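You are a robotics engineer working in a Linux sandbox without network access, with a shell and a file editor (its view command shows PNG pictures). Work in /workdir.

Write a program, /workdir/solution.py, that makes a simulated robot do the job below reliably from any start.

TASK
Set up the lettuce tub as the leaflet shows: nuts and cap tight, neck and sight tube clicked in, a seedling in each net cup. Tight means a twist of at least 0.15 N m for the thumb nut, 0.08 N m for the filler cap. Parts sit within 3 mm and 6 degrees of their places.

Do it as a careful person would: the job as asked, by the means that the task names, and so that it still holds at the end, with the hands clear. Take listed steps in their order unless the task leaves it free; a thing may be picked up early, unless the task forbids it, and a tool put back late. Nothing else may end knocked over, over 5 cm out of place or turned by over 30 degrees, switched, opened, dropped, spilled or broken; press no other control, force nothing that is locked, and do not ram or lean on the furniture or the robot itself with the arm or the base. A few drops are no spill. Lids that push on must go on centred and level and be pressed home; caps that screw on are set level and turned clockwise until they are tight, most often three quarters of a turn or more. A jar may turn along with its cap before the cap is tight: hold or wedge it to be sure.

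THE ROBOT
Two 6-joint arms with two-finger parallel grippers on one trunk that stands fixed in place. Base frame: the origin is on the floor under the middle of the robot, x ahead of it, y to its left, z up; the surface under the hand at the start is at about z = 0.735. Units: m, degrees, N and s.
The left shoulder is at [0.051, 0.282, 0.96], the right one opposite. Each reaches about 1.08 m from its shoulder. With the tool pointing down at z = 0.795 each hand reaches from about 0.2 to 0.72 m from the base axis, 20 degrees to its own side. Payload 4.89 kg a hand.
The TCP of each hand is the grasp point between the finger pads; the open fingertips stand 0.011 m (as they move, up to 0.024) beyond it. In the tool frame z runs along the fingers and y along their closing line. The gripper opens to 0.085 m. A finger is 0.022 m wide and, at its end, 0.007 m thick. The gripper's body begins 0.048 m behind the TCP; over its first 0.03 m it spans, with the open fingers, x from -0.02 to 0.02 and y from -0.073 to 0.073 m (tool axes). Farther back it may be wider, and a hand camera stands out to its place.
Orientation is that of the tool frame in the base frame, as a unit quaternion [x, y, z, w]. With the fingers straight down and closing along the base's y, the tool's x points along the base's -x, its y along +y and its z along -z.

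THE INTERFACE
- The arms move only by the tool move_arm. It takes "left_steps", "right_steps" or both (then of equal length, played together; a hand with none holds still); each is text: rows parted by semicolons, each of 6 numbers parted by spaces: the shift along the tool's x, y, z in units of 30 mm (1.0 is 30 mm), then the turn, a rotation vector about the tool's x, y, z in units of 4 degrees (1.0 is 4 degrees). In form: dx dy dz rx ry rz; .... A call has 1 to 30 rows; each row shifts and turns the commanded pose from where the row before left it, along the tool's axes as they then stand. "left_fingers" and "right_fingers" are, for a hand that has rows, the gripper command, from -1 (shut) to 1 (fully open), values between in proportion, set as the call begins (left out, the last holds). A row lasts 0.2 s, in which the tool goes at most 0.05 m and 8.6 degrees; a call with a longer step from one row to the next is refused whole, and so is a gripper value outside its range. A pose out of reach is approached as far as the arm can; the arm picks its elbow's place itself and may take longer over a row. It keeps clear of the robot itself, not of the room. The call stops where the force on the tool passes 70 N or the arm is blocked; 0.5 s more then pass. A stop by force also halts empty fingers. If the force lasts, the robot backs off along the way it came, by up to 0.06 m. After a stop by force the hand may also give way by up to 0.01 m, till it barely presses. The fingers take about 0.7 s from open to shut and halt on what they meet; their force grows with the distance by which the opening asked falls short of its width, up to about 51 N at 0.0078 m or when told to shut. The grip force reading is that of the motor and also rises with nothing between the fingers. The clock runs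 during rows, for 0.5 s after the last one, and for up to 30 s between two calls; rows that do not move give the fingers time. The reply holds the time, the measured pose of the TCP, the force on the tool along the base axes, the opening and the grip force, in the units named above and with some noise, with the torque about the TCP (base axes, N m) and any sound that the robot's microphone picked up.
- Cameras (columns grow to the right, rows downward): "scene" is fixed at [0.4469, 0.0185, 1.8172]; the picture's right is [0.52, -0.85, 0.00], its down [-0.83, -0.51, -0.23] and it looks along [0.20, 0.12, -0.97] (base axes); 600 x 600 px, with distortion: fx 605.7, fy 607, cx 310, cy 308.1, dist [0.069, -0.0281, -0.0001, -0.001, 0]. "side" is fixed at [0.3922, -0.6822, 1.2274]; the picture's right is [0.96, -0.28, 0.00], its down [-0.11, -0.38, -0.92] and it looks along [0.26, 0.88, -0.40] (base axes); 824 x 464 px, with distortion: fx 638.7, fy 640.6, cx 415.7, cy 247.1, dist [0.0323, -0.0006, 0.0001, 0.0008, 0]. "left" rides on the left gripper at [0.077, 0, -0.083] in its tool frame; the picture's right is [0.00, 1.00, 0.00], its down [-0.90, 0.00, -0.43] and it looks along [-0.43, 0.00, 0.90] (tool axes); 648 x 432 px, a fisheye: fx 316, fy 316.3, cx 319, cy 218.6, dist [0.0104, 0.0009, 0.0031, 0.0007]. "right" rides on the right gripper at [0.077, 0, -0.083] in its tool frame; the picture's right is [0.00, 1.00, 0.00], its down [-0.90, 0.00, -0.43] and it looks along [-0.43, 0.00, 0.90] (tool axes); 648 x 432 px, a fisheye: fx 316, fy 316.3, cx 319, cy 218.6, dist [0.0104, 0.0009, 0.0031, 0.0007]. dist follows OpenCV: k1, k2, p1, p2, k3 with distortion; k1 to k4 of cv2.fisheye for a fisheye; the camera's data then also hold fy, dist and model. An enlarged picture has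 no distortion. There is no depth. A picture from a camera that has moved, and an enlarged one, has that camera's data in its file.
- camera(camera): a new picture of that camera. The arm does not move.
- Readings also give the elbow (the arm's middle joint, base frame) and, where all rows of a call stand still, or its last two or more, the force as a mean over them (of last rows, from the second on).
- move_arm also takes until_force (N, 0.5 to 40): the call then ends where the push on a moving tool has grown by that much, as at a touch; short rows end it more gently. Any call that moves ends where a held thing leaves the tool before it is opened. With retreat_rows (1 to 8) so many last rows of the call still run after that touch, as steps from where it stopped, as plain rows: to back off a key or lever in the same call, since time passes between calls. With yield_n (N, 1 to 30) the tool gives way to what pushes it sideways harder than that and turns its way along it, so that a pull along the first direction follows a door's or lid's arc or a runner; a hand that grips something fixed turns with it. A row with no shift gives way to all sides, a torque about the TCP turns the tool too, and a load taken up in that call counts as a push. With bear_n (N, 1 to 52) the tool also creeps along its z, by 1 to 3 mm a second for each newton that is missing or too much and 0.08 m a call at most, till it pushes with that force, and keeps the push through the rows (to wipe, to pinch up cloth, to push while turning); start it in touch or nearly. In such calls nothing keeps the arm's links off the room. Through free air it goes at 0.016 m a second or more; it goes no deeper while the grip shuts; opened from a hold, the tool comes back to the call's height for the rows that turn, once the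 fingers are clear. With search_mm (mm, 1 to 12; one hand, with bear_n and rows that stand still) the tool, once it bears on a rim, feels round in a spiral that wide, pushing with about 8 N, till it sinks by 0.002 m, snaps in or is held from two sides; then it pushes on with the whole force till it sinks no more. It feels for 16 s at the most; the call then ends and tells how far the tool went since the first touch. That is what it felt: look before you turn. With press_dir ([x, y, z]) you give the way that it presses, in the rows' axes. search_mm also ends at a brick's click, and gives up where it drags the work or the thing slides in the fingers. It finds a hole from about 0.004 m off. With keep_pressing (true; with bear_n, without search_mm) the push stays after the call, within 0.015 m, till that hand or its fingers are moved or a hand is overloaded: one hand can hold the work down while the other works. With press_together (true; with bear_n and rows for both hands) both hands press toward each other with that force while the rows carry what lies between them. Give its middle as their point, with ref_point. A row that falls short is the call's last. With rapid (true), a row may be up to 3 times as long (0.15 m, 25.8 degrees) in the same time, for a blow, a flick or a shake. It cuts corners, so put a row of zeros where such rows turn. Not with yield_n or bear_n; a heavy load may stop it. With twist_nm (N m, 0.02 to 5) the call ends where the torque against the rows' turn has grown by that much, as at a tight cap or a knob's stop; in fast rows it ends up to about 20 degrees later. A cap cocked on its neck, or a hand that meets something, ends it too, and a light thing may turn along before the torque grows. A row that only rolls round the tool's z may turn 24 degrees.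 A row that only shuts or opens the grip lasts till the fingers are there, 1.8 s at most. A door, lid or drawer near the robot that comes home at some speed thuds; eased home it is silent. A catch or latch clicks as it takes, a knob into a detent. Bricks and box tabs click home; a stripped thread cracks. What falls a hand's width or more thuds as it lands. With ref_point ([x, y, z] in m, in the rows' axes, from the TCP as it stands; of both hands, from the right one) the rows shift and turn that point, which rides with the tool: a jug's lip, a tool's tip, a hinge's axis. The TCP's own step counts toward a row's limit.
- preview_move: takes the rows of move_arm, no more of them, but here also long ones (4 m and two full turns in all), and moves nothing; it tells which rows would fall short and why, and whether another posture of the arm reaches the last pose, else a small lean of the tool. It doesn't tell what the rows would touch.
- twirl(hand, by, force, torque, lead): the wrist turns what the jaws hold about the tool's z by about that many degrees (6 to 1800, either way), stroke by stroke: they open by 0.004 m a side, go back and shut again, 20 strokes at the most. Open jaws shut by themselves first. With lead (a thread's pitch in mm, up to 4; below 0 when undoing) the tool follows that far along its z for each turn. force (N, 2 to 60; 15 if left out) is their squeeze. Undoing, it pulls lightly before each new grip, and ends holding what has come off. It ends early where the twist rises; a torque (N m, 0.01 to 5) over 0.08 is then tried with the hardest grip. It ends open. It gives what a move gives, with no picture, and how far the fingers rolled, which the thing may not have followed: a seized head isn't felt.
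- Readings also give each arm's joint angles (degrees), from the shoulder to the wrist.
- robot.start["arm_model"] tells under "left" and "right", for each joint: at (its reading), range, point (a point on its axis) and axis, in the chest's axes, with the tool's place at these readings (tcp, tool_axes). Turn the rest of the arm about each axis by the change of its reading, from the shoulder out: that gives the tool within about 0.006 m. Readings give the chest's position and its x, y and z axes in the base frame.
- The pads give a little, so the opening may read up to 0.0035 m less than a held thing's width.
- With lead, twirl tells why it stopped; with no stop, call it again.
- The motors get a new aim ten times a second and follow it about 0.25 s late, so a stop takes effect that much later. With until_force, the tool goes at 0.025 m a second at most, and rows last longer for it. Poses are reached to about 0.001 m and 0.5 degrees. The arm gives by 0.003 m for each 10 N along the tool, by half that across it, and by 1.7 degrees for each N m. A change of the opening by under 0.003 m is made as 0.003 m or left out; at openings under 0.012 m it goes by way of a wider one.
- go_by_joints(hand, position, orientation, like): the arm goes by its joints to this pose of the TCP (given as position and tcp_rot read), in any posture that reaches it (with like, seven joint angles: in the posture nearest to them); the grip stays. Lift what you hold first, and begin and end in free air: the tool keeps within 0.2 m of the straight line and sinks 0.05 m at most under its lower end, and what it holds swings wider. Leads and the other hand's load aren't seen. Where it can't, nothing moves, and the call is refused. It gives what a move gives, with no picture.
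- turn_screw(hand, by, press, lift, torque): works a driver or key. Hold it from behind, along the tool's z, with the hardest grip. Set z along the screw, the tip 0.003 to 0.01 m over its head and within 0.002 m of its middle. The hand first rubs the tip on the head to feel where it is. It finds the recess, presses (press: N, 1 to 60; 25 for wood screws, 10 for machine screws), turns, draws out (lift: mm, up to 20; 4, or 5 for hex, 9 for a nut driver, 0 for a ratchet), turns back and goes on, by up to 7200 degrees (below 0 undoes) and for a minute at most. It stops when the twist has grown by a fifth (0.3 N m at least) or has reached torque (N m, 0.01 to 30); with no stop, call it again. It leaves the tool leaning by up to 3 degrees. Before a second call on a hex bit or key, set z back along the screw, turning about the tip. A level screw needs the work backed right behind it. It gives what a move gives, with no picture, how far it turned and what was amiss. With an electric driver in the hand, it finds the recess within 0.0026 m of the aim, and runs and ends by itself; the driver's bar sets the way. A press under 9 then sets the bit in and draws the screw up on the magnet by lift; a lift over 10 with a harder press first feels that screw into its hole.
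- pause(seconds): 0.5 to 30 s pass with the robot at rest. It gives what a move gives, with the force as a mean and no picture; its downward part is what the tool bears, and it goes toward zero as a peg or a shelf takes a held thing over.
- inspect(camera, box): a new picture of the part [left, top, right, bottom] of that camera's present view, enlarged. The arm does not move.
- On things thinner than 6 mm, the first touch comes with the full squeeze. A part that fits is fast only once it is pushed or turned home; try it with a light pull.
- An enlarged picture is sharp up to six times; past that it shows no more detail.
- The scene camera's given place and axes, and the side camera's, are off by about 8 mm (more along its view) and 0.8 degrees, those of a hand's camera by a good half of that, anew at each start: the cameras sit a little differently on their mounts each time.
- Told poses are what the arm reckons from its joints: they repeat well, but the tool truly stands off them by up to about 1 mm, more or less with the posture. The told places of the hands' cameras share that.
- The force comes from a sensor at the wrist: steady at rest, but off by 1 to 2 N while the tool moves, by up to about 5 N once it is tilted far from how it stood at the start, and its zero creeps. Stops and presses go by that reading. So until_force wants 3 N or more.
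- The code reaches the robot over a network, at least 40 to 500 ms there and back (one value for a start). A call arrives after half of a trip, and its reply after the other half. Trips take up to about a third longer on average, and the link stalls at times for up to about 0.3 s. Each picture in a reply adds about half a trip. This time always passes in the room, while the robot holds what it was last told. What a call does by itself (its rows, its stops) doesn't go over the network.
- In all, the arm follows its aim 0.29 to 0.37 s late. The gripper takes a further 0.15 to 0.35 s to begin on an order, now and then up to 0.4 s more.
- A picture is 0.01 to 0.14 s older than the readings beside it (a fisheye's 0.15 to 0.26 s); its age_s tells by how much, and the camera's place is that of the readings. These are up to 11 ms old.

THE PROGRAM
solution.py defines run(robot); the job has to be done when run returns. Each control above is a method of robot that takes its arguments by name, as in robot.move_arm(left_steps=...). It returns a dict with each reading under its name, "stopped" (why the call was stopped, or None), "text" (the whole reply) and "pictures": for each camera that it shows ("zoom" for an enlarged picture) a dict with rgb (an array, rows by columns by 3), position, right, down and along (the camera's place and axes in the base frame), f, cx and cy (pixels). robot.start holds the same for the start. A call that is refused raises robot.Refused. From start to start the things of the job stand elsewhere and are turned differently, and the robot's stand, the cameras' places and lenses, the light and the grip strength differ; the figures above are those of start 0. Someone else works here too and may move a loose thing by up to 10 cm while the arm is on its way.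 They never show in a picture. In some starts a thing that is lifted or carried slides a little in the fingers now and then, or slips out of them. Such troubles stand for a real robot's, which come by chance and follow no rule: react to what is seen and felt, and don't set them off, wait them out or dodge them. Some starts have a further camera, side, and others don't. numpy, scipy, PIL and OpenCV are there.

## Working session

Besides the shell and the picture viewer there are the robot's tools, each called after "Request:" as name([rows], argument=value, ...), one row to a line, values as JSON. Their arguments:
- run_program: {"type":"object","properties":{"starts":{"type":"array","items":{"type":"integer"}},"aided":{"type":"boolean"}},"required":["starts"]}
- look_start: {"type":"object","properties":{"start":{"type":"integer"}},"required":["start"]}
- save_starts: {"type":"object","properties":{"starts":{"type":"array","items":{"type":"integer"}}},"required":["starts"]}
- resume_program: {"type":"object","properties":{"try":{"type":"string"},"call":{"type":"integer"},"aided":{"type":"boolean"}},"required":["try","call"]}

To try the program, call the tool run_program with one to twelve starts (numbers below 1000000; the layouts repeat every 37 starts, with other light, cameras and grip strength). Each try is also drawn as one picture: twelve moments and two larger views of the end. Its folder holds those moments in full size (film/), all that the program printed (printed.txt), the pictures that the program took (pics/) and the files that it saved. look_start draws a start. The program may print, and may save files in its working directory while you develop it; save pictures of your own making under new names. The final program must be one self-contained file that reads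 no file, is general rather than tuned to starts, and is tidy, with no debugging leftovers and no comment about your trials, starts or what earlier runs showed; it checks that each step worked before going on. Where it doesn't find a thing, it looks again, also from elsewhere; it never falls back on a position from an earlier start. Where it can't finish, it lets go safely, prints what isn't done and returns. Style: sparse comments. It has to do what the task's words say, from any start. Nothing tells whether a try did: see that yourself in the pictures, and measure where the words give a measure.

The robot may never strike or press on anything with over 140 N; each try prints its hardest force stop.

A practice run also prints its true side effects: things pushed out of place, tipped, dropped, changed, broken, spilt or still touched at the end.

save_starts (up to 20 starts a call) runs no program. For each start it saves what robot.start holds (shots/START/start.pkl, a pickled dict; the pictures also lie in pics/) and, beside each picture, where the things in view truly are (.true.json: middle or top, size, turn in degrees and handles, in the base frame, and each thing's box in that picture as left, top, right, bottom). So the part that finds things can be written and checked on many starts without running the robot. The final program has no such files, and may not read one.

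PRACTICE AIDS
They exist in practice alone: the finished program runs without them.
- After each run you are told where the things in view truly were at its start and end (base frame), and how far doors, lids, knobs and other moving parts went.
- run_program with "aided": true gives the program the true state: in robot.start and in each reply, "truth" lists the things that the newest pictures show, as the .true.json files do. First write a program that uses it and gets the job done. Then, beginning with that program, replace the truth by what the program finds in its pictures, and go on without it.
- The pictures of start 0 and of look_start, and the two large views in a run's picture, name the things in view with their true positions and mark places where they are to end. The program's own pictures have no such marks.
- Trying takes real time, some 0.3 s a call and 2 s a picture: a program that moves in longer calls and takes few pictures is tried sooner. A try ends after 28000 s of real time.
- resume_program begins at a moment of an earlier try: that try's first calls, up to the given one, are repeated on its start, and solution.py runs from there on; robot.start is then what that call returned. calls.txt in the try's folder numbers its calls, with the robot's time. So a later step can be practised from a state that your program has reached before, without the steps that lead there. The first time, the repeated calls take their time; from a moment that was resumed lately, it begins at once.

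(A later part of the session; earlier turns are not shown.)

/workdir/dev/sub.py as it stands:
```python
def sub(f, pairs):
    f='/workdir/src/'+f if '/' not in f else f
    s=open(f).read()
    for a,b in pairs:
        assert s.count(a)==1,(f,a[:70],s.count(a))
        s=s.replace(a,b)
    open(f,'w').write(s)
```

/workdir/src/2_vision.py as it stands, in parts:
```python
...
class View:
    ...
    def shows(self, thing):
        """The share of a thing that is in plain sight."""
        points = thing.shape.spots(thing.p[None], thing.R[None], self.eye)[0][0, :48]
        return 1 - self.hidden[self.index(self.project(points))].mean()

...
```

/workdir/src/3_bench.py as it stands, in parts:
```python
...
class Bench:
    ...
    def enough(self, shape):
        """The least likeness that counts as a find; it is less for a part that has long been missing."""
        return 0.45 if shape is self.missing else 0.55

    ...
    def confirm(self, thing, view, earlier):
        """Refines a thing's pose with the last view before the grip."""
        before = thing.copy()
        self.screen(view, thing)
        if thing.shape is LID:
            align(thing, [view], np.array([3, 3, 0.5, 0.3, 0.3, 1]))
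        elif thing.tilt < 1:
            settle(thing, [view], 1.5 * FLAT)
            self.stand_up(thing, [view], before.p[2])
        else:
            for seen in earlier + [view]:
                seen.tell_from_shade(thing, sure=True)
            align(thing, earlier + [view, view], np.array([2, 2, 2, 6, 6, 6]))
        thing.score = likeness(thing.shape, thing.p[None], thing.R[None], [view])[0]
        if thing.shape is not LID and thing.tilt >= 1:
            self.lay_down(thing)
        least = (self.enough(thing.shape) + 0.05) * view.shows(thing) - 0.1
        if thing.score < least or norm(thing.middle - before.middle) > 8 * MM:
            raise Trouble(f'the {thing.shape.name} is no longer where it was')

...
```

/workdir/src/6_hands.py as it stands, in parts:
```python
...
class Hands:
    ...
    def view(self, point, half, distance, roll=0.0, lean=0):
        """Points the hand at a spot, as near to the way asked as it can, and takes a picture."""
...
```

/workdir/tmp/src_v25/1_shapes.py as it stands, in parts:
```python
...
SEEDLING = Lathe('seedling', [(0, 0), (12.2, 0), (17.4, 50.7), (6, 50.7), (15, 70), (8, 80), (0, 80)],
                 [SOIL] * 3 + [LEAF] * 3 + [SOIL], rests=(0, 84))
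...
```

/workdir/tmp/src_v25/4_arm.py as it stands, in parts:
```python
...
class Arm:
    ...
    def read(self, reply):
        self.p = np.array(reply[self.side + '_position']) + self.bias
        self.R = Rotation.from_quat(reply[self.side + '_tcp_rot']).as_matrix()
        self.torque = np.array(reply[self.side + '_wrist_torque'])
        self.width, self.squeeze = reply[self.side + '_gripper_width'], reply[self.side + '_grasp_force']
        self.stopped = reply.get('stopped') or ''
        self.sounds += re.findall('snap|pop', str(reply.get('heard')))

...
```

```bash
cd /workdir && cat src/5_plan.py src/6_hands.py
```

```text
# ---------------------------------------------------------------- grips

# Where on its axis a part is held, how far past that the fingertips reach, its width there and the
# opening to ask for, all in mm. The first hold is the best.
HOLDS = {
    FLOAT: [(75, 13, 5, 0), (48, 6, 5, 0), (14, 4, 30, 24), (14, 0, 30, 24)],
    NUT: [(9, 5.5, 25.6, 0), (9, 2, 25.6, 0), (9, -1, 25.6, 0)],
    TUBE: [(46, 20, 18, 0), (32, 5, 18, 0), (44, 4, 18, 0), (32, 2.5, 18, 0), (44, 1, 18, 0), (22, 1, 18, 0),
           (38, -1.5, 18, 0)],
    NECK: [(19, 5, 25.7, 0), (23.5, 3, 25.7, 0), (9, 5, 36, 0), (9, 1, 36, 0)],
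    CAP: [(8, 5, 34.8, 28), (8, 1, 34.8, 28), (8, -2, 34.8, 28)],
    CUP: [(43, 4.5, 49, 45), (43, 1.5, 49, 45), (35.6, 7, 52, 46.5), (35.6, 2, 52, 46.5)],
    SEEDLING: [(48, 7, 34.5, 32.3), (48, 3, 34.5, 32.3), (42, 5, 33.5, 32.3), (30, 5, 32.5, 30.4), (18, 4, 30, 27.9)],
    LID: [(13, 10, 12, 0)],
}
LEANS = (0, 10, 20, 32, 45, 55, 63, 72, 90, 110, 125, 138)
SPINS = turn(np.arange(0, 360, 15)[:, None] * UP)


class Grip:
    """A pose of the tool in a part's own frame, with the openings that go with it."""

    def __init__(self, hold, rank, lean, roll, play):
        self.height, reach, self.width, self.ask = np.array(hold) * MM
        self.lean, self.opening = lean, self.width + play * MM
        self.R = turn([0, 180.0 + lean, 0]) @ turn(roll * UP)
        self.p = self.height * UP + self.R[:, 2] * (reach - tip_depth(self.width))
        past_axis = reach * abs(self.R[0, 2]) + 6 * MM * abs(self.R[2, 2])
        self.lack = max(4 * MM - past_axis, 0) * (roll == 0)  # a round part slips from so shallow a grip
        self.cost = 0.3 * rank + abs(lean) / 40 + 3 / play + 0.6 * self.lack / MM

    def poses(self, p, R):
        return p + R @ self.p, R @ self.R


@lru_cache(None)
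def grips(shape):
    """The grips in which nothing but the pads meets the part."""
    if shape is LID:
        return [Grip(HOLDS[LID][0], 0, 0, roll, 20) for roll in (90, -90)]
    found, length = [], shape.height / MM
    if shape in (TUBE, NECK):
        found = [Grip((length / 2, reach, length, 0), rank, 90, roll, 11)
                 for (rank, reach), roll in product(((4, 4), (6, 0)), (90, -90))]
    for (rank, hold), lean, play in product(enumerate(HOLDS[shape]), {*LEANS, *np.negative(LEANS)}, (13, 6)):
        grip = Grip(hold, rank, lean, 0, play)
        if shape is SEEDLING and hold[0] < 40 and 30 < abs(lean) < 90:  # a slanting pad meets the taper higher up
            grip.ask += 2.3 * MM * (1 / abs(grip.R[0, 2]) - 1)
        centres, radii = gripper(round(hold[2] + 2))
        pad = np.array(list(product(range(-11, 12), [hold[2] / 2 + 1], tip_depth(grip.width) / MM - np.arange(30))))
        gaps = shape.distance(placed(np.r_[centres, pad * MM], grip.p, grip.R) / MM)
        if np.min(gaps - 1.1 * np.pad(radii, (0, len(pad)))) > 0:
            found.append(grip)
    return found


def hand_costs(bench, arm, choices, p, R, *but):
    """How awkward each grip is on a part in each of the poses; infinite where it cannot be done."""
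    costs = np.full((len(choices), len(R)), np.inf)
    tools = [np.array(v) for v in zip(*[grip.poses(p, R) for grip in choices])]
    spare = np.minimum(*[arm.spare(tools[0] + rise * UP, tools[1][..., 2]) for rise in (0, 0.07)])
    tilt, roll = angle(tools[1][..., 2], -UP), np.abs(arm.roll(*tools))
    usable = (spare > 0.012) & (tilt < 65) & (roll < 168)
    for opening in {grip.opening for grip in choices}:
        these = usable & np.array([grip.opening == opening for grip in choices])[:, None]
        room = np.full(costs.shape, 99.0)
        for rise, weight in ((0, 3), (6, 1), (25, 1), (55, 1)):
            these &= room > 1.5
            if these.any():
                centres, radii = arm.body(tools[0][these] + rise * MM * UP, tools[1][these], opening)
                gaps = (bench.clearance(centres, *but) - radii) * np.where(radii, 0.4, weight)
                room[these] = np.minimum(room[these], gaps.min(-1))
        these &= room > 1.5
        costs[these] = (6 / room + tilt / 50 + (roll / 170) ** 2 + 0.01 / spare)[these]
    return costs


class Plan:
    """Which arm takes a thing by which grip, and how the thing is turned where it is set down."""

    def __init__(self, arm, grip, thing, goal, cost):
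        self.arm, self.grip, self.thing, self.goal, self.cost = arm, grip, thing, goal, cost


def plan(bench, arms, thing, goals, without=(), lean=180, lack=1.5 * MM):
    """The easiest way to bring a thing to the first of the goals that can be reached, or None."""
    choices = [grip for grip in grips(thing.shape) if abs(grip.lean) <= lean and grip.lack <= lack]
    spins = SPINS[:1] if thing.shape is LID else SPINS
    care, across = 0, np.abs(spins[:, 0, 1])
    if thing.shape is SEEDLING and thing.tilt < 1:  # the fingers go beside the leaves
        care = np.where(across < 0.75, 6 * across ** 2, np.inf)
    elif thing.shape is SEEDLING:  # a lying plug swivels out of a grip at its top
        care = np.array([[0.15 * grip.height / MM] for grip in choices])
    picks = [(arm, care + hand_costs(bench, arm, choices, thing.p, thing.R @ spins, thing, *without)) for arm in arms]
    picks = [(arm, pick) for arm, pick in picks if pick.min() < np.inf]
    for goal in goals if picks else ():
        plans, ends = [], spins @ goal.R if goal.tilt < 1 else goal.R @ spins[::12]
        for arm, pick in picks:
            able = np.flatnonzero(np.isfinite(pick.min(1)))
            place = hand_costs(bench, arm, [choices[i] for i in able], goal.p, ends, thing, *without)
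            for i, row in zip(able, place):
                j, k = np.argmin(pick[i] + RNG.uniform(0, 0.1, len(spins))), np.argmin(row)
                grip = copy(choices[i])
                grip.p, grip.R = grip.poses(0, spins[j])
                end = Thing(thing.shape, goal.p, ends[k] @ spins[j].T)
                plans.append(Plan(arm, grip, thing, end, pick[i, j] + row[k] + grip.cost + 0.3 * arms.index(arm)))
        best = min(plans, key=lambda v: v.cost)
        if best.cost < np.inf:
            return best
    return None


def plan_push(bench, arms, thing):
    """The shortest push with shut fingers that takes a thing to where a grip fits, or None."""
    shape, choices = thing.shape, [grip for grip in grips(thing.shape) if not grip.lack]
    tips = [Grip((0, 0, 0, 0), 0, lean, roll, 1) for lean, roll in product((0, 15, -15), range(0, 360, 90))]
    core = thing.p + np.linspace(0.1, 0.9, 5)[:, None] * shape.height * thing.axis
    for length, R in product((0.03, 0.06, 0.1, 0.16, 0.23, 0.3), bench.tub.R @ SPINS[::2]):
        shifts = np.linspace(0, length, int(length / 0.015) + 1)[:, None] * R[:, 0]
        gaps = bench.clearance(core + shifts[:, None], thing)
        fall = bench.ground(thing.middle) - bench.ground(thing.middle + shifts[-1])
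        if np.any(gaps < np.minimum(gaps[0], shape.radius / MM) - 4) or abs(fall) > 0.012:
            continue
        goal = Thing(shape, thing.p + shifts[-1] - max(fall, 0) * UP, thing.R)
        if min(hand_costs(bench, arm, choices, goal.p, goal.R @ SPINS, thing).min() for arm in arms) > 3:
            continue
        behind = thing.middle - (np.max((thing.middle - thing.hull) @ R[:, 0]) + 0.017) * R[:, 0]
        path, plans = np.r_[shifts, [shifts[-1] + 0.01 * R[:, 0]]], []
        for arm, axes, aside, rise in product(arms, (R, R @ turn(90 * UP)), (0, -6, 6), (-5, 3)):
            p = behind + (aside * R[:, 1] + rise * UP) * MM
            costs = hand_costs(bench, arm, tips, p + path, np.tile(axes, (len(path), 1, 1)), thing).max(1)
            costs += [tip.cost + 0.05 * (abs(aside) + rise) for tip in tips]
            plans.append((costs.min(), arm, *tips[np.argmin(costs)].poses(p, axes), path[-1]))
        cost, *best = min(plans, key=lambda v: v[0])
        if cost < np.inf:
            return best
    return None


# ---------------------------------------------------------------- looking, taking and putting down

TILES = [(-200, 150), (110, 130), (-40, 330), (120, -160), (130, -440), (-190, -440), (-200, -140)]
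SPOTS = list(product((-205, -275), (-60, -150, 30, -240, 120, -330)))


def tally(thing, records):
    return sum(thing.shape is other.shape and thing.overlaps(other) for other in records)


class Hands:
    """Both arms at the bench. One works while the other is parked."""

    def __init__(self, robot):
        self.bench, self.sounds = None, []
        self.left, self.right = Arm(robot, 'left', self.sounds), Arm(robot, 'right', self.sounds)
        self.arm, self.way, self.views, self.flopped, self.slipped = self.right, None, [], [], []

    @property
    def arms(self):
        return [self.arm, self.left if self.arm is self.right else self.right]

    def room(self, p, R):
        """The least gap in mm that the hand and its load have in each pose."""
        arm = self.arm
        if not self.bench:
            return (p[:, 2] - 0.98) / MM
        centres, radii = arm.body(p, R, arm.width)
        if arm.load:
            centres = np.concatenate([centres, placed(arm.load.hull, p, R)], 1)
            radii = np.r_[radii, 0 * arm.load.hull[:, 0]]
        carried = self.bench.lid if arm.load and arm.load.shape is LID else None
        return np.min(self.bench.clearance(centres, carried) - radii, 1)

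    def travel(self, p, R, opening=None):
        """Goes straight if the way is free, else up, across and down, and no higher than it must."""
        arm = self.arm
        rolls = arm.roll(arm.p, arm.R), arm.roll(p, R)

        def route(count, top, bow):
            t = np.linspace(0, 1, count)
            points = arm.p + t[:, None] * (p - arm.p)
            points[:, 2] = np.linspace(max(arm.p[2], top), max(p[2], top), count)
            z = unit(arm.R[:, 2] + t[:, None] * (R[:, 2] - arm.R[:, 2]))
            inward = bow * np.sin(np.pi * t) + np.clip(0.006 - 1.2 * arm.wrist(points, z)[2], 0, 0.03)
            points += inward[:, None] * unit((arm.shoulder - points) * [1, 1, 0])
            return points, arm.axes(points, z, rolls[0] + t * (rolls[1] - rolls[0]))

        spare = min(arm.spare(arm.p, arm.R[:, 2]) - 0.005, 0.002)
        for gap, top, bow in product((16, 7), min(arm.p[2], p[2]) + np.arange(0, 0.4, 0.02), (0, 0.08, -0.08)):
            points, axes = route(41, top, bow)
            if arm.spare(points, axes[..., 2]).min() > spare and self.room(points, axes).min() > gap:
                break
        else:
            raise Trouble('there is no free way for the hand')
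        pace = (0.6 if arm.load else 1) * gap / 16
        length = norm(np.diff(points, axis=0)).sum()
        swing = norm(turn_of(np.swapaxes(axes[:-1], 1, 2) @ axes[1:])).sum()
        across = list(zip(*route(int(max(length / 0.06, swing / 15) / pace) + 2, top, bow)))

        def upright(a, b, axes):
            count = int(norm(b - a) / 0.04 / pace) + 2
            return [(q, axes) for q in [*np.linspace(a, b, count)[1:], b, b]] if norm(b - a) > MM else []

        poses = upright(arm.p, *across[0]) + across[1:] + across[-1:] * 2 + upright(across[-1][0], p, R)
        arm.follow(*map(np.array, zip(*poses)), still=0, rapid=True, opening=opening)
        if not arm.stopped and 4 * MM < norm(arm.p - p) < 30 * MM:
            arm.line(p, R)
        if arm.stopped or norm(arm.p - p) > 12 * MM:
            raise Trouble(f'the hand did not arrive ({arm.stopped})')

    def park(self):
        arm = self.arm
        aside = min(self.bench.tub.p[1] + 0.33, 0.55) if arm is self.left and self.bench else 0.55 * arm.mirror
        p = np.array([0.37, aside, 1.08])
        self.travel(p, arm.axes(p, -UP, 0.0), OPEN)

    def use(self, arm):
        if arm is not self.arm:
            self.park()
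            self.arm = arm

    def turn_to(self, point):
        """Changes arms where the other one reaches a point much better."""
        self.use(max(self.arms, key=lambda arm: min(arm.spare(point, -UP), 0.03) + 0.02 * (arm is self.arm)))

    def view(self, point, half, distance, roll=0.0, lean=0):
        """Points the hand at a spot, as near to the way asked as it can, and takes a picture."""
        arm = self.arm
        z = np.repeat(-tilted(range(0, 56, 5), 30)[0][..., 2], 3, 0)
        extra = np.resize([0, 0.05, 0.1], len(z))
        p = point - (distance + extra)[:, None] * z
        R = arm.axes(p, z, np.full(len(z), roll))
        costs = angle(z, lean - UP) + 300 * extra + 1e3 * (arm.spare(p, z) < 0.02) + 1e3 * (self.room(p, R) < 25)
        best = np.argmin(costs)
        if costs[best] > 1e3:
            raise Trouble('the hand cannot get a view')
        self.travel(p[best], R[best], OPEN)
        return arm.look(point, half)

    # ------------------------------------------------------------ first look

    def find_tub(self):
        for x, y in ((0.66, 0.2), (0.6, -0.1), (0.45, 0.3)):
            view = self.view(np.array([x, y, 0.8]), 0.35, 0.3)
            pixels = np.argwhere(cv2.erode(view.evidence[BLUE] * ~view.blind, np.ones((9, 9))) > 200)[:, ::-1]
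            if len(pixels) > 3000:
                ray = view.rays(np.median(pixels, 0))
                centre = view.eye + ray * (0.79 - view.eye[2]) / ray[2] + 0.025 * UP
                tub = locate(TUB, centre, 0.06, np.arange(-85.0, 90, 5), [view])
                align(tub, [view], 20 * FLAT + [0, 0, 0, 0, 0, 5], reaches=(14, 10, 6, 4, 3))
                if tub.score > 0.7:
                    return tub
        raise Trouble('the tub is not in sight')

    def calibrate(self):
        """Learns how the hand's camera sits, from views of the tub. Returns the tub as this hand sees it."""
        tub, camera = self.bench.tub.copy(), self.arm.camera
        out = unit((tub.p - self.arm.shoulder) * [1, 1, 0])
        aside = np.cross(UP, out)
        views = [self.view(tub.p, 0.16, 0.18, roll, lean) for roll, lean in
                 ((0, 0), (110, 0), (40, 0.3 * out + 0.5 * aside), (-40, 0.3 * out - 0.5 * aside), (-110, 0))]
        for reaches in ((14, 10, 10, 6, 4, 2.5), (4, 2.5, 1.4, 1.2, 1.2)):
            rating = align(tub, views, np.array([20, 20, 1, 0.001, 0.001, 5]), reaches=reaches, camera=camera)
        if rating < 0.3:
            raise Trouble('the views of the tub do not agree')
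        return tub

    def survey(self):
        self.use(self.left)
        self.bench = Bench(self.find_tub())
        self.bench = bench = Bench(self.calibrate())
        views = []
        for arm, tiles in ((self.left, TILES[:3]), (self.right, TILES[3:])):
            self.use(arm)
            if arm is self.right:
                self.calibrate()
            seen = [self.view(bench.tub.at(x, y, -75), 0.2, 0.28) for x, y in tiles]
            balance(seen, placed(np.array(list(product(range(-350, -130, 20), range(-400, 400, 20), TABLE[5:]))) * MM,
                                 bench.tub.p, bench.tub.R))
            views += seen
        bench.find_leaflet(views)
        bench.find_lid(views[:3])
        for view in views:
            bench.scan(view)

    # ------------------------------------------------------------ single things

    def examine(self, thing):
        """Takes two close views. Returns the thing with its exact pose, or None if it is not there."""
        point, shape = thing.middle, thing.shape
        self.turn_to(point)
        first = np.copysign(50, self.arm.roll(self.arm.p, self.arm.R))
        half, distance = (0.22, 0.24) if shape is LID else (0.11, 0.15)
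        self.views = [self.view(point, half, distance, roll) for roll in (first, -first)]
        return self.pick_out(thing)

    def pick_out(self, thing):
        bench, point, shape = self.bench, thing.middle, thing.shape
        if shape is LID:
            bench.find_lid(self.views)
        for view in self.views:
            view.tell_from_shade(thing)
            bench.scan(view)
        if shape is LID:
            return bench.lid
        thing = min(bench.all(shape), key=lambda t: norm(t.middle - point) - 0.15 * t.score, default=None)
        if thing is None or norm(thing.middle - point) > 0.06:
            return None
        bench.study(thing, self.views)
        if thing.score < bench.enough(shape):
            bench.loose.remove(thing)
            return None
        return thing

    def look_around(self, point, roll=0.0):
        self.turn_to(point)
        view = self.view(point, 0.22, 0.27, roll)
        if not self.bench.lid:
            self.bench.find_lid([view])
        self.bench.scan(view)

    def flops(self, thing):
        return tally(thing, self.flopped)

    def find(self, shape):
        """Examines the handiest part of a kind, and searches the table if none is known."""
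        bench = self.bench
        places = [(bench.tub.at(x, y, -75), roll) for roll in (80.0, -80.0) for x, y in TILES + [(0, 0), (-200, 400)]]
        for _ in range(30):
            bench.missing = shape if len(places) < 9 else None
            known = [t for t in bench.all(shape) if self.flops(t) < 2 or not places]
            if known:
                thing = min(known, key=lambda t: norm(t.p - bench.tub.p) - t.score + self.flops(t) + t.tilt / 200)
                found = self.examine(thing)
                if found:
                    return found
                self.flopped.append(thing.copy())
                self.look_around(thing.middle)
            elif places:
                self.look_around(*places.pop(0))
        raise Trouble(f'no {shape.name} is in sight')

    def take(self, way):
        bench, arm, grip, thing, shape = self.bench, way.arm, way.grip, way.thing, way.thing.shape
        self.use(arm)
        p, R = grip.poses(thing.p, thing.R)
        self.travel(p + 0.055 * UP, R, grip.opening)
        self.way = way
        bench.confirm(thing, arm.look(thing.middle, max(0.06, *norm(thing.hull - thing.middle))), self.views)
        self.flopped.append(thing.copy())
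        p, R = grip.poses(thing.p, thing.R)
        arm.adjust(p * [1, 1, 0] + arm.p * UP, R)
        if arm.feel_down(p[2], 6 * MM, 5):
            raise Trouble(f'the fingers met something at the {shape.name}')
        arm.adjust(p, R)
        if grip.lack > 0.5 * MM:
            arm.line(p + grip.lack * R[:, 2], R, step=0.0012, until_force=4)
        ask = grip.ask
        if shape is SEEDLING:
            ask -= 0.6 * MM * min(tally(thing, self.slipped), 3)
            arm.grip(ask + 4.5 * MM)
        arm.grip(ask)
        if abs(arm.width - grip.width) > min(6 * MM, 0.7 * grip.width) or arm.squeeze < 3 and shape is not SEEDLING:
            raise Trouble(f'the grip missed the {shape.name}')
        self.flopped.pop()
        arm.load = thing.seen_from(arm.p + R[:, 1] * dot(R[:, 1], p - arm.p), R)
        if thing in bench.loose:
            bench.loose.remove(thing)
        self.lift()

    def lift(self):
        """Lifts the load, and first draws it out from under a neighbour if need be."""
        arm = self.arm
        column = arm.held.hull + np.arange(3, 60, 6)[:, None, None] * MM * UP
        shifts = np.r_[[0 * UP], 12 * MM * heading(np.arange(0, 360, 45.0))]
        gaps = [min([t.distance(column + shift).min() for t in self.bench.loose], default=9) for shift in shifts]
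        if gaps[0] < 1.5 * (1 + (arm.load.shape is LID)) and max(gaps) > gaps[0] + 2:
            arm.line(arm.p + 4 * MM * UP)
            arm.line(arm.p + shifts[np.argmax(gaps)], step=0.004)
            self.way.thing.p = self.way.thing.p + shifts[np.argmax(gaps)]
        arm.line(arm.p + 0.025 * UP, step=0.008, still=0)
        if arm.stopped:
            raise Trouble(f'the {arm.load.shape.name} did not come up ({arm.stopped})')

    def tool_for(self, goal):
        R = goal.R @ self.arm.load.R.T
        return goal.p - R @ self.arm.load.p, R

    def refit_load(self, view):
        arm = self.arm
        held = arm.held
        view.screen([])
        slack = np.array({NUT: [1.5, 0.5, 1.5, 4, 12, 0.3], SEEDLING: [2.5, 0.3, 2.5, 0.3, 10, 0.3]}
                         .get(held.shape, [1.5, 0.3, 1.5, 0.3, 4, 0.3]))
        settle(held, [view], slack, arm.R)
        align(held, [view], slack, arm.R)
        return held

    def holding(self):
        arm = self.arm
        if arm.load.shape is SEEDLING:
            return self.refit_load(arm.look(arm.held.middle, 0.06)).score > 0.4
        return arm.squeeze > 3 and arm.width > 3 * MM

    def let_go(self):
        arm = self.arm
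        arm.grip(self.way.grip.opening)
        arm.load = self.way = None
        arm.line(arm.p + 0.06 * UP, step=0.015, still=0)

    def free_spots(self, thing):
        """Poses for a thing on the bare table: standing, and then lying so that it can be stood up from there."""
        bench, shape = self.bench, thing.shape
        spots = np.array([bench.tub.at(x, y, TABLE[5]) for x, y in SPOTS])
        gaps = np.min([norm(t.middle - spots) - t.shape.height / 2 for t in bench.loose + [thing]], 0)
        spots = [spots[i] for i in np.argsort(gaps < 0.075, kind='stable')[:5] if gaps[i] > 0.035]
        standing = [Thing(shape, p, np.eye(3)) for p in spots]
        yield from standing
        tilt = min(shape.rests, key=lambda t: abs(t - 90))
        for p in spots:
            lying = [Thing(shape, p + shape.sole(tilt) * UP - R @ shape.middle, R)
                     for R in SPINS[::2] @ turn([0, tilt, 0])]
            ways = filter(None, [plan(bench, self.arms, t, standing, [thing]) for t in lying])
            yield from [way.thing for way in sorted(ways, key=lambda way: way.cost)]

    def put_down(self, goal):
        arm = self.arm
        p, R = self.tool_for(goal)
        self.travel(p + 0.03 * UP, R)
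        if not self.holding():
            self.slipped.append(self.way.thing.copy())
        arm.feel_down(p[2] - (1 if goal.shape is SEEDLING else 5) * MM, 10 * MM, 3)
        thing = goal.copy()
        self.let_go()
        thing.score = 1.0
        if thing.shape is not LID:
            self.bench.loose.append(thing)

    def push_free(self, thing):
        """Nudges a thing out of a tight spot. Tells whether there was a way to."""
        push = plan_push(self.bench, self.arms, thing)
        if push:
            arm, p, R, shift = push
            self.use(arm)
            self.travel(p + 0.055 * UP, R, 0)
            arm.adjust(p + 0.055 * UP, R)
            if not arm.feel_down(p[2], 6 * MM):
                arm.line(p + shift, R, step=0.005, until_force=4)
                thing.p = thing.p + (arm.p - p) * [1, 1, 0]
                arm.line(arm.p - 6 * MM * unit(shift))
            arm.line(arm.p + 0.06 * UP, step=0.015, still=0)
        return bool(push)

    def set_aside(self, thing, depth=0):
        """Stands a thing on a free spot, or lays it there; else clears a neighbour away, or pushes it free."""
        bench, shape = self.bench, thing.shape
        if self.flops(thing) + tally(thing, self.slipped) in (3, 6) and self.push_free(thing):
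            return self.flopped.append(thing.copy())
        others = sorted(set(bench.loose) - {thing}, key=lambda t: t.distance(thing.hull).min())[:3 * (depth < 2)]
        for (lack, brushed), count in product(((1.5 * MM, []), (6 * MM, [CROWN])), range(len(others) + 1)):
            way = plan(bench, self.arms, thing, self.free_spots(thing), others[:count] + brushed, lack=lack)
            if way and count:
                other = self.examine(others[count - 1])
                return other and self.set_aside(other, depth + 1)
            if way:
                self.take(way)
                return self.put_down(way.goal)
        if not self.push_free(thing):
            self.flopped.append(thing.copy())
            raise Trouble(f'no grip fits the {shape.name} where it lies')

    def fetch(self, goal, lean):
        """Ends with a part in the hand, held so that it can go to the goal."""
        bench, shape = self.bench, goal.shape
        for _ in range(10):
            thing = self.find(shape)
            way = (thing.tilt < 1 or shape is LID) and plan(bench, self.arms, thing, [goal], lean=lean)
            if way:
                return self.take(way)
            if thing.tilt < 1 and not self.flops(thing) and len(bench.all(shape)) > 1:
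                self.flopped.append(thing.copy())
            elif shape is not LID:
                self.set_aside(thing)
        raise Trouble(f'the {shape.name} would not come to hand')

    def free_hand(self):
        """Puts back what the hand still holds."""
        arm = self.arm
        if arm.load:
            arm.line(arm.p + 0.05 * UP, step=0.008)
            if self.holding():
                return self.put_down(self.way.thing)
            self.slipped.append(self.way.thing.copy())
        if self.way:
            self.let_go()

    def recover(self):
        self.free_hand()
        self.look_around(self.arm.p * [1, 1, 0] + self.bench.ground(self.arm.p) * UP)

    def withdraw(self):
        with suppress(Trouble):
            self.free_hand()
        with suppress(Trouble):
            if self.arm.load:
                self.arm.feel_down(self.bench.ground(self.arm.p), force=3)
                self.let_go()
            self.park()
```

```bash
cd /workdir && cat src/7_job.py; cat dev/trace.py
```

```text
# ---------------------------------------------------------------- the job

class Job(Hands):
    """The leaflet's steps. Heights are in mm over a part's final place."""

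    @property
    def popped(self):
        return self.sounds[-1:] == ['pop']

    def aim(self, above, rim):
        """Holds the load over its goal and, once the lid is on, checks both in a picture."""
        arm, goal, shape = self.arm, self.way.goal, self.way.goal.shape
        p, R = self.tool_for(goal)
        self.travel(p + (above + 12) * MM * UP, R)
        if not self.bench.closed:
            return
        view = arm.look(goal.p + rim * MM * UP, 0.075)
        if shape is not TUBE:
            held = self.refit_load(view)
            if held.score < 0.3 or held.tilt > 12 and shape is not SEEDLING:
                raise Trouble(f'the {shape.name} sits badly in the fingers')
        self.bench.track(goal, view, arm.held)

    def tap(self, caught):
        """Sets the cap down again nearer to where it bears on the neck, which a spiral search would lever out."""
        arm = self.arm
        arm.press(8)
        if arm.p[2] > caught:
            p, R, torque = arm.p, arm.R, arm.torque
            arm.line(p + 8 * MM * UP)
            arm.adjust(p + (1.4 * unit(np.cross(UP, torque - arm.torque)) + 3 * UP) * MM, R)
            arm.feel_down(p[2] - 8 * MM, 10 * MM)

    def lower(self, p, R, rim, rest):
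        """Lowers the load past the height where a rim may catch it. Tells whether it came to rest in place."""
        arm, shape = self.arm, self.arm.load.shape
        arm.adjust(p * [1, 1, 0] + arm.p * UP, R)
        if not arm.feel_down(p[2] + (rim + 3) * MM):
            arm.adjust(p + (rim + 3) * MM * UP, R)
            arm.feel_down(p[2] + (rest - 2.5) * MM, min(rim + 5, 14) * MM)
        if 'left the tool' in arm.stopped:
            raise Trouble(f'the {shape.name} left the fingers')
        caught = p[2] + (rest + min((rim - rest) / 2, 5)) * MM
        for _ in range({SEEDLING: 0, CAP: 6}.get(shape, 2)):
            if arm.p[2] < caught or norm((arm.p - p)[:2]) > 4.5 * MM:
                break
            if shape is CAP:
                self.tap(caught)
            else:
                arm.press(8, search_mm=4)
        return arm.p[2] < caught + 1.5 * MM and norm((arm.p - p)[:2]) < 5.5 * MM

    def insert(self, above, rim, rest=0):
        arm = self.arm
        for twist in (0, 0.7, -0.7):
            self.aim(above, rim)
            p, R = self.tool_for(self.way.goal)
            if self.lower(p, turn(twist * UP) @ R, rim, rest):
                return
            arm.line(arm.p * [1, 1, 0] + (p + (above + 12) * MM) * UP, step=0.008)
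        raise Trouble(f'the {arm.load.shape.name} did not go in')

    def drop_in(self, above, rim, rest=0):
        self.insert(above, rim, rest)
        self.let_go()

    def click_in(self, above, rim):
        self.insert(above, rim, 1.6)
        self.sounds.clear()
        for search in ({}, {'search_mm': 4}):
            self.arm.press(50, **search)
            if self.sounds[-1:] == ['snap']:
                return self.let_go()
        raise Trouble(f'the {self.arm.load.shape.name} did not click')

    def press_home(self, shape):
        """Presses on the flange of the neck or the sight tube; a push on the cap does not click the neck in."""
        arm, p, width = self.arm, self.bench.done(shape)[0].p, HOLDS[CAP if shape is NECK else shape][0][2] * MM
        arm.grip(width + 13 * MM)
        arm.adjust(p * [1, 1, 0] + arm.p * UP, arm.R)
        arm.feel_down(p[2] + 12 * MM + tip_depth(width))
        arm.grip(width - 5 * MM)
        arm.press(50)
        arm.grip(width + 13 * MM)
        arm.line(arm.p + 0.04 * UP, step=0.045)

    def screw_on(self, rim, pitch, torque):
        arm, grip, goal, gone = self.arm, self.way.grip, self.way.goal, 0
        self.sounds.clear()
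        self.insert(rim, rim, THREAD)
        for _ in range(12):
            if self.popped:
                self.press_home(NECK)
                arm.adjust(goal.p + (grip.p[2] + THREAD / 2 * MM) * UP, arm.R)
                gone = 0.8 * THREAD
            elif norm((goal.p - arm.p)[:2]) > 2 * MM and goal.shape is NUT:
                arm.grip(grip.opening)
                arm.adjust(goal.p + (grip.p[2] + max(THREAD - gone, 0) * MM) * UP, arm.R)
            gone += arm.twirl(1800, pitch, torque=torque)
            if (arm.stopped or gone > 2 * THREAD) and not self.popped:
                break
        if 'torque asked' in arm.stopped and gone > 0.75 * THREAD or self.popped:
            return self.let_go()
        for _ in range(4):
            arm.twirl(-1800, -pitch)
            if arm.stopped:
                break
        arm.grip(grip.ask)
        raise Trouble(f'the {goal.shape.name} did not run down its thread')

    def steps(self):
        """Each part, its place, how far the fingers may lean on it, and how it is fitted."""
        yield FLOAT, (*RING_AT, BASIN[5]), 10, lambda: self.drop_in(10, 10)
        yield LID, (0, 0, LID_TOP), 0, lambda: self.drop_in(29, 17)
        for at in STUDS:
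            yield NUT, (*at, -0.2), 0, lambda: self.screw_on(13, 1, 0.25)
        yield TUBE, (*RING_AT, -5.9), 0, lambda: self.click_in(30.5, 5.9)
        yield NECK, (*NECK_AT, -7.5), 0, lambda: self.click_in(7.5, 7.5)
        yield CAP, (*NECK_AT, 6.8), 0, lambda: self.screw_on(10.7, 2, 0.13)
        for at in CUPS_AT:
            yield CUP, (*at, -34.4), 20, lambda: self.drop_in(34.4, 34.4)
        for at in CUPS_AT:
            yield SEEDLING, (*at, -27), 20, lambda: self.drop_in(39, 39, 2.5)

    def in_place(self, goal):
        """Whether a part that is only set in shows in its place. A fallen float may seem to stand, from one side."""
        if goal.shape is not FLOAT and self.bench.shows_in_place(goal, self.arm.look(goal.middle, 0.06)):
            return True
        self.turn_to(goal.middle)
        seen = (self.bench.shows_in_place(goal, self.view(goal.middle, 0.06, 0.17, roll)) for roll in (50, -50))
        return all(seen) if goal.shape is FLOAT else any(seen)

    def fit(self, shape, at, lean, method):
        bench = self.bench
        for attempt in range(8):
            try:
                if attempt:
                    self.recover()
                    if shape in MARKS and self.in_place(bench.goal(shape, at)):
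                        break
                self.fetch(bench.goal(shape, at), lean)
                method()
                if shape not in MARKS or self.in_place(bench.goal(shape, at)):
                    break
                raise Trouble(f'the {shape.name} does not show in its place')
            except (Trouble, ValueError) as trouble:
                print(f'Trying again: {trouble}.')
        else:
            raise Trouble(f'the {shape.name} could not be fitted')
        goal = bench.goal(shape, at)
        if shape is LID:
            self.check_lid(goal)
        bench.loose = [t for t in bench.loose if not t.overlaps(goal)]
        bench.fitted.append(goal)

    def check_lid(self, goal):
        self.bench.lid, seen = goal, goal.copy()
        views = [self.view(goal.p, 0.16, 0.16, roll) for roll in (60, -60)]
        rating = align(seen, views, np.array([3, 3, 3, 1, 1, 1]), reaches=(6, 4, 2.5, 1.5))
        if rating < 0.3 or seen.p[2] - goal.p[2] > 5 * MM or seen.tilt > 2.5:
            raise Trouble('the lid does not lie on the tub')
        goal.p, goal.R = seen.p * [1, 1, 0] + goal.p * UP, frame(UP, seen.R[:, 0])

    def review(self):
        """Makes good what has been disturbed since it was fitted."""
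        bench = self.bench
        self.turn_to(bench.lid.p)
        self.view(bench.lid.p, 0.16, 0.2)
        lost = [t for t in bench.done(SEEDLING) if not self.in_place(t)]
        bench.fitted = [t for t in bench.fitted if t not in lost]
        for shape, at, *rest in self.steps():
            if shape is SEEDLING and any(norm(t.p - bench.lid.at(*at)) < MM for t in lost):
                self.fit(shape, at, *rest)
        for part in bench.done(NECK) + bench.done(TUBE):
            if self.popped:
                self.turn_to(part.p)
                p, sides = part.p + 0.12 * UP, frame(-UP, np.outer((1, -1), bench.lid.R[:, 1]))
                self.travel(p, sides[np.argmin(np.abs(self.arm.roll(p, sides)))])
                self.press_home(part.shape)
        if self.popped:
            raise Trouble('the neck or the sight tube has popped out')

    def assemble(self):
        for _ in range(2):
            with suppress(Trouble):
                self.survey()
                break
        else:
            self.survey()
        for step in self.steps():
            self.fit(*step)
        self.review()


def run(robot):
    job = Job(robot)
    try:
        job.assemble()
    except Trouble as trouble:
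        left = [shape.name for shape, *_ in job.steps()][len(job.bench.fitted) if job.bench else 0:]
        print(f'Stopped: {trouble}. Not fitted: {", ".join(left) or "nothing"}.')
    job.withdraw()


# ======== development tail: logging only ========
import builtins, pickle, time, traceback, os
np.set_printoptions(precision=2, suppress=True, linewidth=200)
_log = open('log.txt', 'w'); _say = builtins.print
_S = dict(clock=0, n=0, calls=0, job=None, t0=time.time())
def print(*a):
    _say('%6.1f #%d' % (_S['clock'], _S['calls']), *a, file=_log, flush=True)
def _loc(p):
    b = _S['job'].bench
    return np.round(b.tub.local(p), 1) if b else np.round(p, 3)
def _desc(t):
    return '%s@%s t%.0f s%.2f' % (t.shape.name.split()[-1], _loc(t.p), t.tilt, t.score) if t else 'None'
class _Robot:
    def __init__(s, robot): s.robot, s.start, s.Refused = robot, robot.start, robot.Refused
    def __getattr__(s, name):
        def call(**kw):
            r = getattr(s.robot, name)(**kw); _S['calls'] += 1; _S['clock'] = r.get('clock', _S['clock']); _S['reply'] = r
            if name != 'inspect':
                side = kw.get('hand') or ('left' if 'left_steps' in kw else 'right')
                extra = [l[:260] for l in r['text'].split('\n') if l.strip() and not l.startswith(('stops so far', 'stopped', 'heard', 'left_', 'right_', 'chest', 'clock', 'left joints', 'right joints'))]
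                extra += ['HEARD %r' % r.get('heard')] * ('heard' in r)
                opts = {k.split('_')[-1] if 'fing' in k else k: (round(v, 2) if isinstance(v, float) else v) for k, v in kw.items() if 'steps' not in k and k not in ('rapid', 'hand')}
                _say('        #%d' % _S['calls'], name[:4], side[0], kw.get(side + '_steps', '').count(';') + 1, opts or '', _loc(np.array(r[side + '_position']) + getattr(_S['job'], side).bias),
                     'F', np.round(r[side + '_ft_force']), 'w%.1f g%.1f' % (r[side + '_gripper_width'] * 1000, r[side + '_grasp_force']), (r['stopped'] or '')[:75], *extra, file=_log, flush=True)
            return r
        return call
def _wrap(cls, name, after):
    f = getattr(cls, name)
    def g(self, *a, **k):
        r = f(self, *a, **k); after(self, r, *a, **k); return r
    setattr(cls, name, g)
def _state():
    j = _S['job']; b = j.bench; f = lambda t: t and (t.shape.name, t.p, t.R, t.score, t.grain)
    return dict(cams={a.side: (a.camera.shift, a.camera.twist, a.camera.cast, a.bias, f(a.load)) for a in j.arms}, arm=j.arm.side,
                bench=b and dict(tub=f(b.tub), lid=f(b.lid), leaflet=f(b.leaflet), loose=[f(t) for t in b.loose], fitted=[f(t) for t in b.fitted]))
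def _looked(arm, view, centre, half):
    pic = dict(_S['reply']['pictures']['zoom']); pic['rgb'] = cv2.imencode('.jpg', pic['rgb'], [cv2.IMWRITE_JPEG_QUALITY, 96, cv2.IMWRITE_JPEG_SAMPLING_FACTOR, cv2.IMWRITE_JPEG_SAMPLING_FACTOR_444])[1]
    _S['n'] += 1; view.n = _S['n']
    with open('views.pkl', 'ab') as f: pickle.dump(dict(n=_S['n'], call=_S['calls'], pic=pic, side=arm.side, w=arm.width, state=_state(), centre=centre, truth=_S['reply'].get('truth')), f)
    _say('        #%d view %d bias' % (_S['calls'], _S['n']), arm.bias / MM, turn_of(arm.R.T @ view.tool_R), file=_log, flush=True)
_wrap(Arm, 'look', _looked)
_wrap(Hands, 'calibrate', lambda j, r: print('cal', j.arm.side, r.p, turn_of(r.R), j.arm.camera.shift / MM, turn_of(j.arm.camera.twist)))
_wrap(Hands, 'survey', lambda j, r: print('survey', _desc(j.bench.lid), _desc(j.bench.leaflet), *[_desc(t) for t in j.bench.loose]))
_wrap(Hands, 'examine', lambda j, r, t: print('examine', _desc(t), '->', _desc(r), [v.n for v in j.views]))
_track = Bench.track
def _t(b, goal, view, held):
    p = goal.p; _track(b, goal, view, held); print('track', (goal.p - p) / MM, 'yaw %.2f' % turn_of(b.lid.R @ b.tub.R.T)[2], 'view', view.n)
Bench.track = _t
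_confirm = Bench.confirm
def _c(b, t, v, e):
    p = t.middle
    try: _confirm(b, t, v, e)
    finally: print('confirm', _desc(t), (t.middle - p) / MM, 'shows %.2f' % v.shows(t))
Bench.confirm = _c
def _load(j, r, v):
    h = j.arm.held; print('load', _desc(r), (r.middle - h.middle) @ j.arm.R / MM, turn_of(r.R @ h.R.T) @ j.arm.R, 'shows %.2f' % v.shows(r), 'view', v.n)
_wrap(Hands, 'refit_load', _load)
_sip = Bench.shows_in_place
def _s(b, goal, view):
    global settle
    old, box = settle, []
    def settle(t, *a): old(t, *a); box.append(t)
    try: r = _sip(b, goal, view)
    finally: settle = old
    print('inplace', _desc(box[0]), (box[0].p - goal.p) / MM, r, 'view', view.n); return r
Bench.shows_in_place = _s
_align = align
def align(thing, views, *a, **k):
    r = _align(thing, views, *a, **k)
    if thing.shape in (TUB, LID): print('align', thing.shape.name, '%.2f' % r, _desc(thing) if _S['job'].bench else '')
    return r
def _adj(arm, r, p, R): _say('        adjusted', (arm.p - p) / MM, turn_of(arm.R @ R.T), file=_log, flush=True)
_wrap(Arm, 'adjust', _adj)
_plan = plan
def plan(bench, arms, thing, goals, without=(), **k):
    t0 = time.process_time(); w = _plan(bench, arms, thing, goals, without, **k)
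    if thing in bench.loose or thing is bench.lid: print('plan', _desc(thing), len(without), '->', w and '%s lean %d width %.0f open %.0f lack %.1f cost %.1f %s' % (w.arm.side, w.grip.lean, w.grip.width / MM, w.grip.opening / MM, w.grip.lack / MM, w.cost, _desc(w.goal)), '%.1fs' % (time.process_time() - t0))
    return w
_init = Job.__init__
def _i(self, robot): _S['job'] = self; _init(self, robot)
Job.__init__ = _i
_run = run
def run(robot):
    try: _run(_Robot(robot))
    except Exception: print(traceback.format_exc()); _say('CRASH')
    print('end: real %.0f s, cpu %.0f s' % (time.time() - _S['t0'], time.process_time()))
```

```bash
cd /workdir && cp -r src tmp/src_v26 && python3 - <<'E'
exec(open('dev/sub.py').read())
sub('3_bench.py',[("""        least = (self.enough(thing.shape) + 0.05) * view.shows(thing) - 0.1
        if thing.score < least or""","""        shaded = thing.shape is SEEDLING and thing.tilt >= 1
        least = (self.enough(thing.shape) + 0.05 - 0.2 * shaded) * view.shows(thing) - 0.1
        if thing.score < least or""")])
E
./build.sh dev/trace.py; time python3 dev/t_lie3.py q 2>&1 | tail -5; cat dev/x_drop2.py
```

```text
1815 solution.py

 95 median 2.9 <4: 64  <7: 80 confirm 51 <4: 43 <7: 49 fail 1

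# ======== experiment: lets parts fall on their way, and aims the cap off centre once ========
_D = dict(rng=None, todo=None, off=False)
_play = Arm.play
def _p(arm, rows, opening=None, **o):
    j = _S['job']
    if _D['rng'] is None:
        _D['rng'] = g = np.random.default_rng(int(abs(arm.robot.start['left_position'][0]) * 1e4 + abs(arm.robot.start['right_position'][1]) * 1e7))
        _D['todo'] = {FLOAT: [0] * (g.random() < .6), LID: [], NUT: [], TUBE: [], NECK: [], CAP: [], CUP: [g.integers(6)], SEEDLING: [g.integers(3), 3 + g.integers(3)]}
    s = arm.load and arm.load.shape
    if s and o.get('rapid') and len(rows) > 8 and j.way.goal.p[2] > j.bench.tub.p[2] - 0.068 and len(j.bench.done(s)) in _D['todo'][s]:
        _D['todo'][s].remove(len(j.bench.done(s))); k = int(_D['rng'].integers(3, len(rows) - 1))
        _play(arm, rows[:k], None, **o); _play(arm, np.zeros((3, 6)), arm.width + 0.012)
        print('DROPPED', s.name, k, len(rows), _loc(arm.held.middle)); arm.grip(j.way.grip.ask); arm.stopped = 'dropped: the held thing left the tool'
        return
    _play(arm, rows, opening, **o)
Arm.play = _p
_lower = Job.lower
def _l(self, p, R, rim, rest):
    if self.arm.load.shape is CAP and not _D['off']:
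        _D['off'] = True; d = 2.5 * MM * heading(_D['rng'].uniform(0, 360)); p = p + d; print('OFFSET', d / MM)
    return _lower(self, p, R, rim, rest)
Job.lower = _l
_fit = Job.fit
def _f(self, shape, at, *a):
    try: _fit(self, shape, at, *a)
    except Trouble as t:
        print('FAILED', shape.name, t)
        if shape is LID: raise
        with suppress(Trouble): self.free_hand()
        if shape is CUP: self.bench.fitted.append(self.bench.goal(shape, at))
Job.fit = _f
real	0m54.601s
user	0m53.019s
sys	0m0.572s
```

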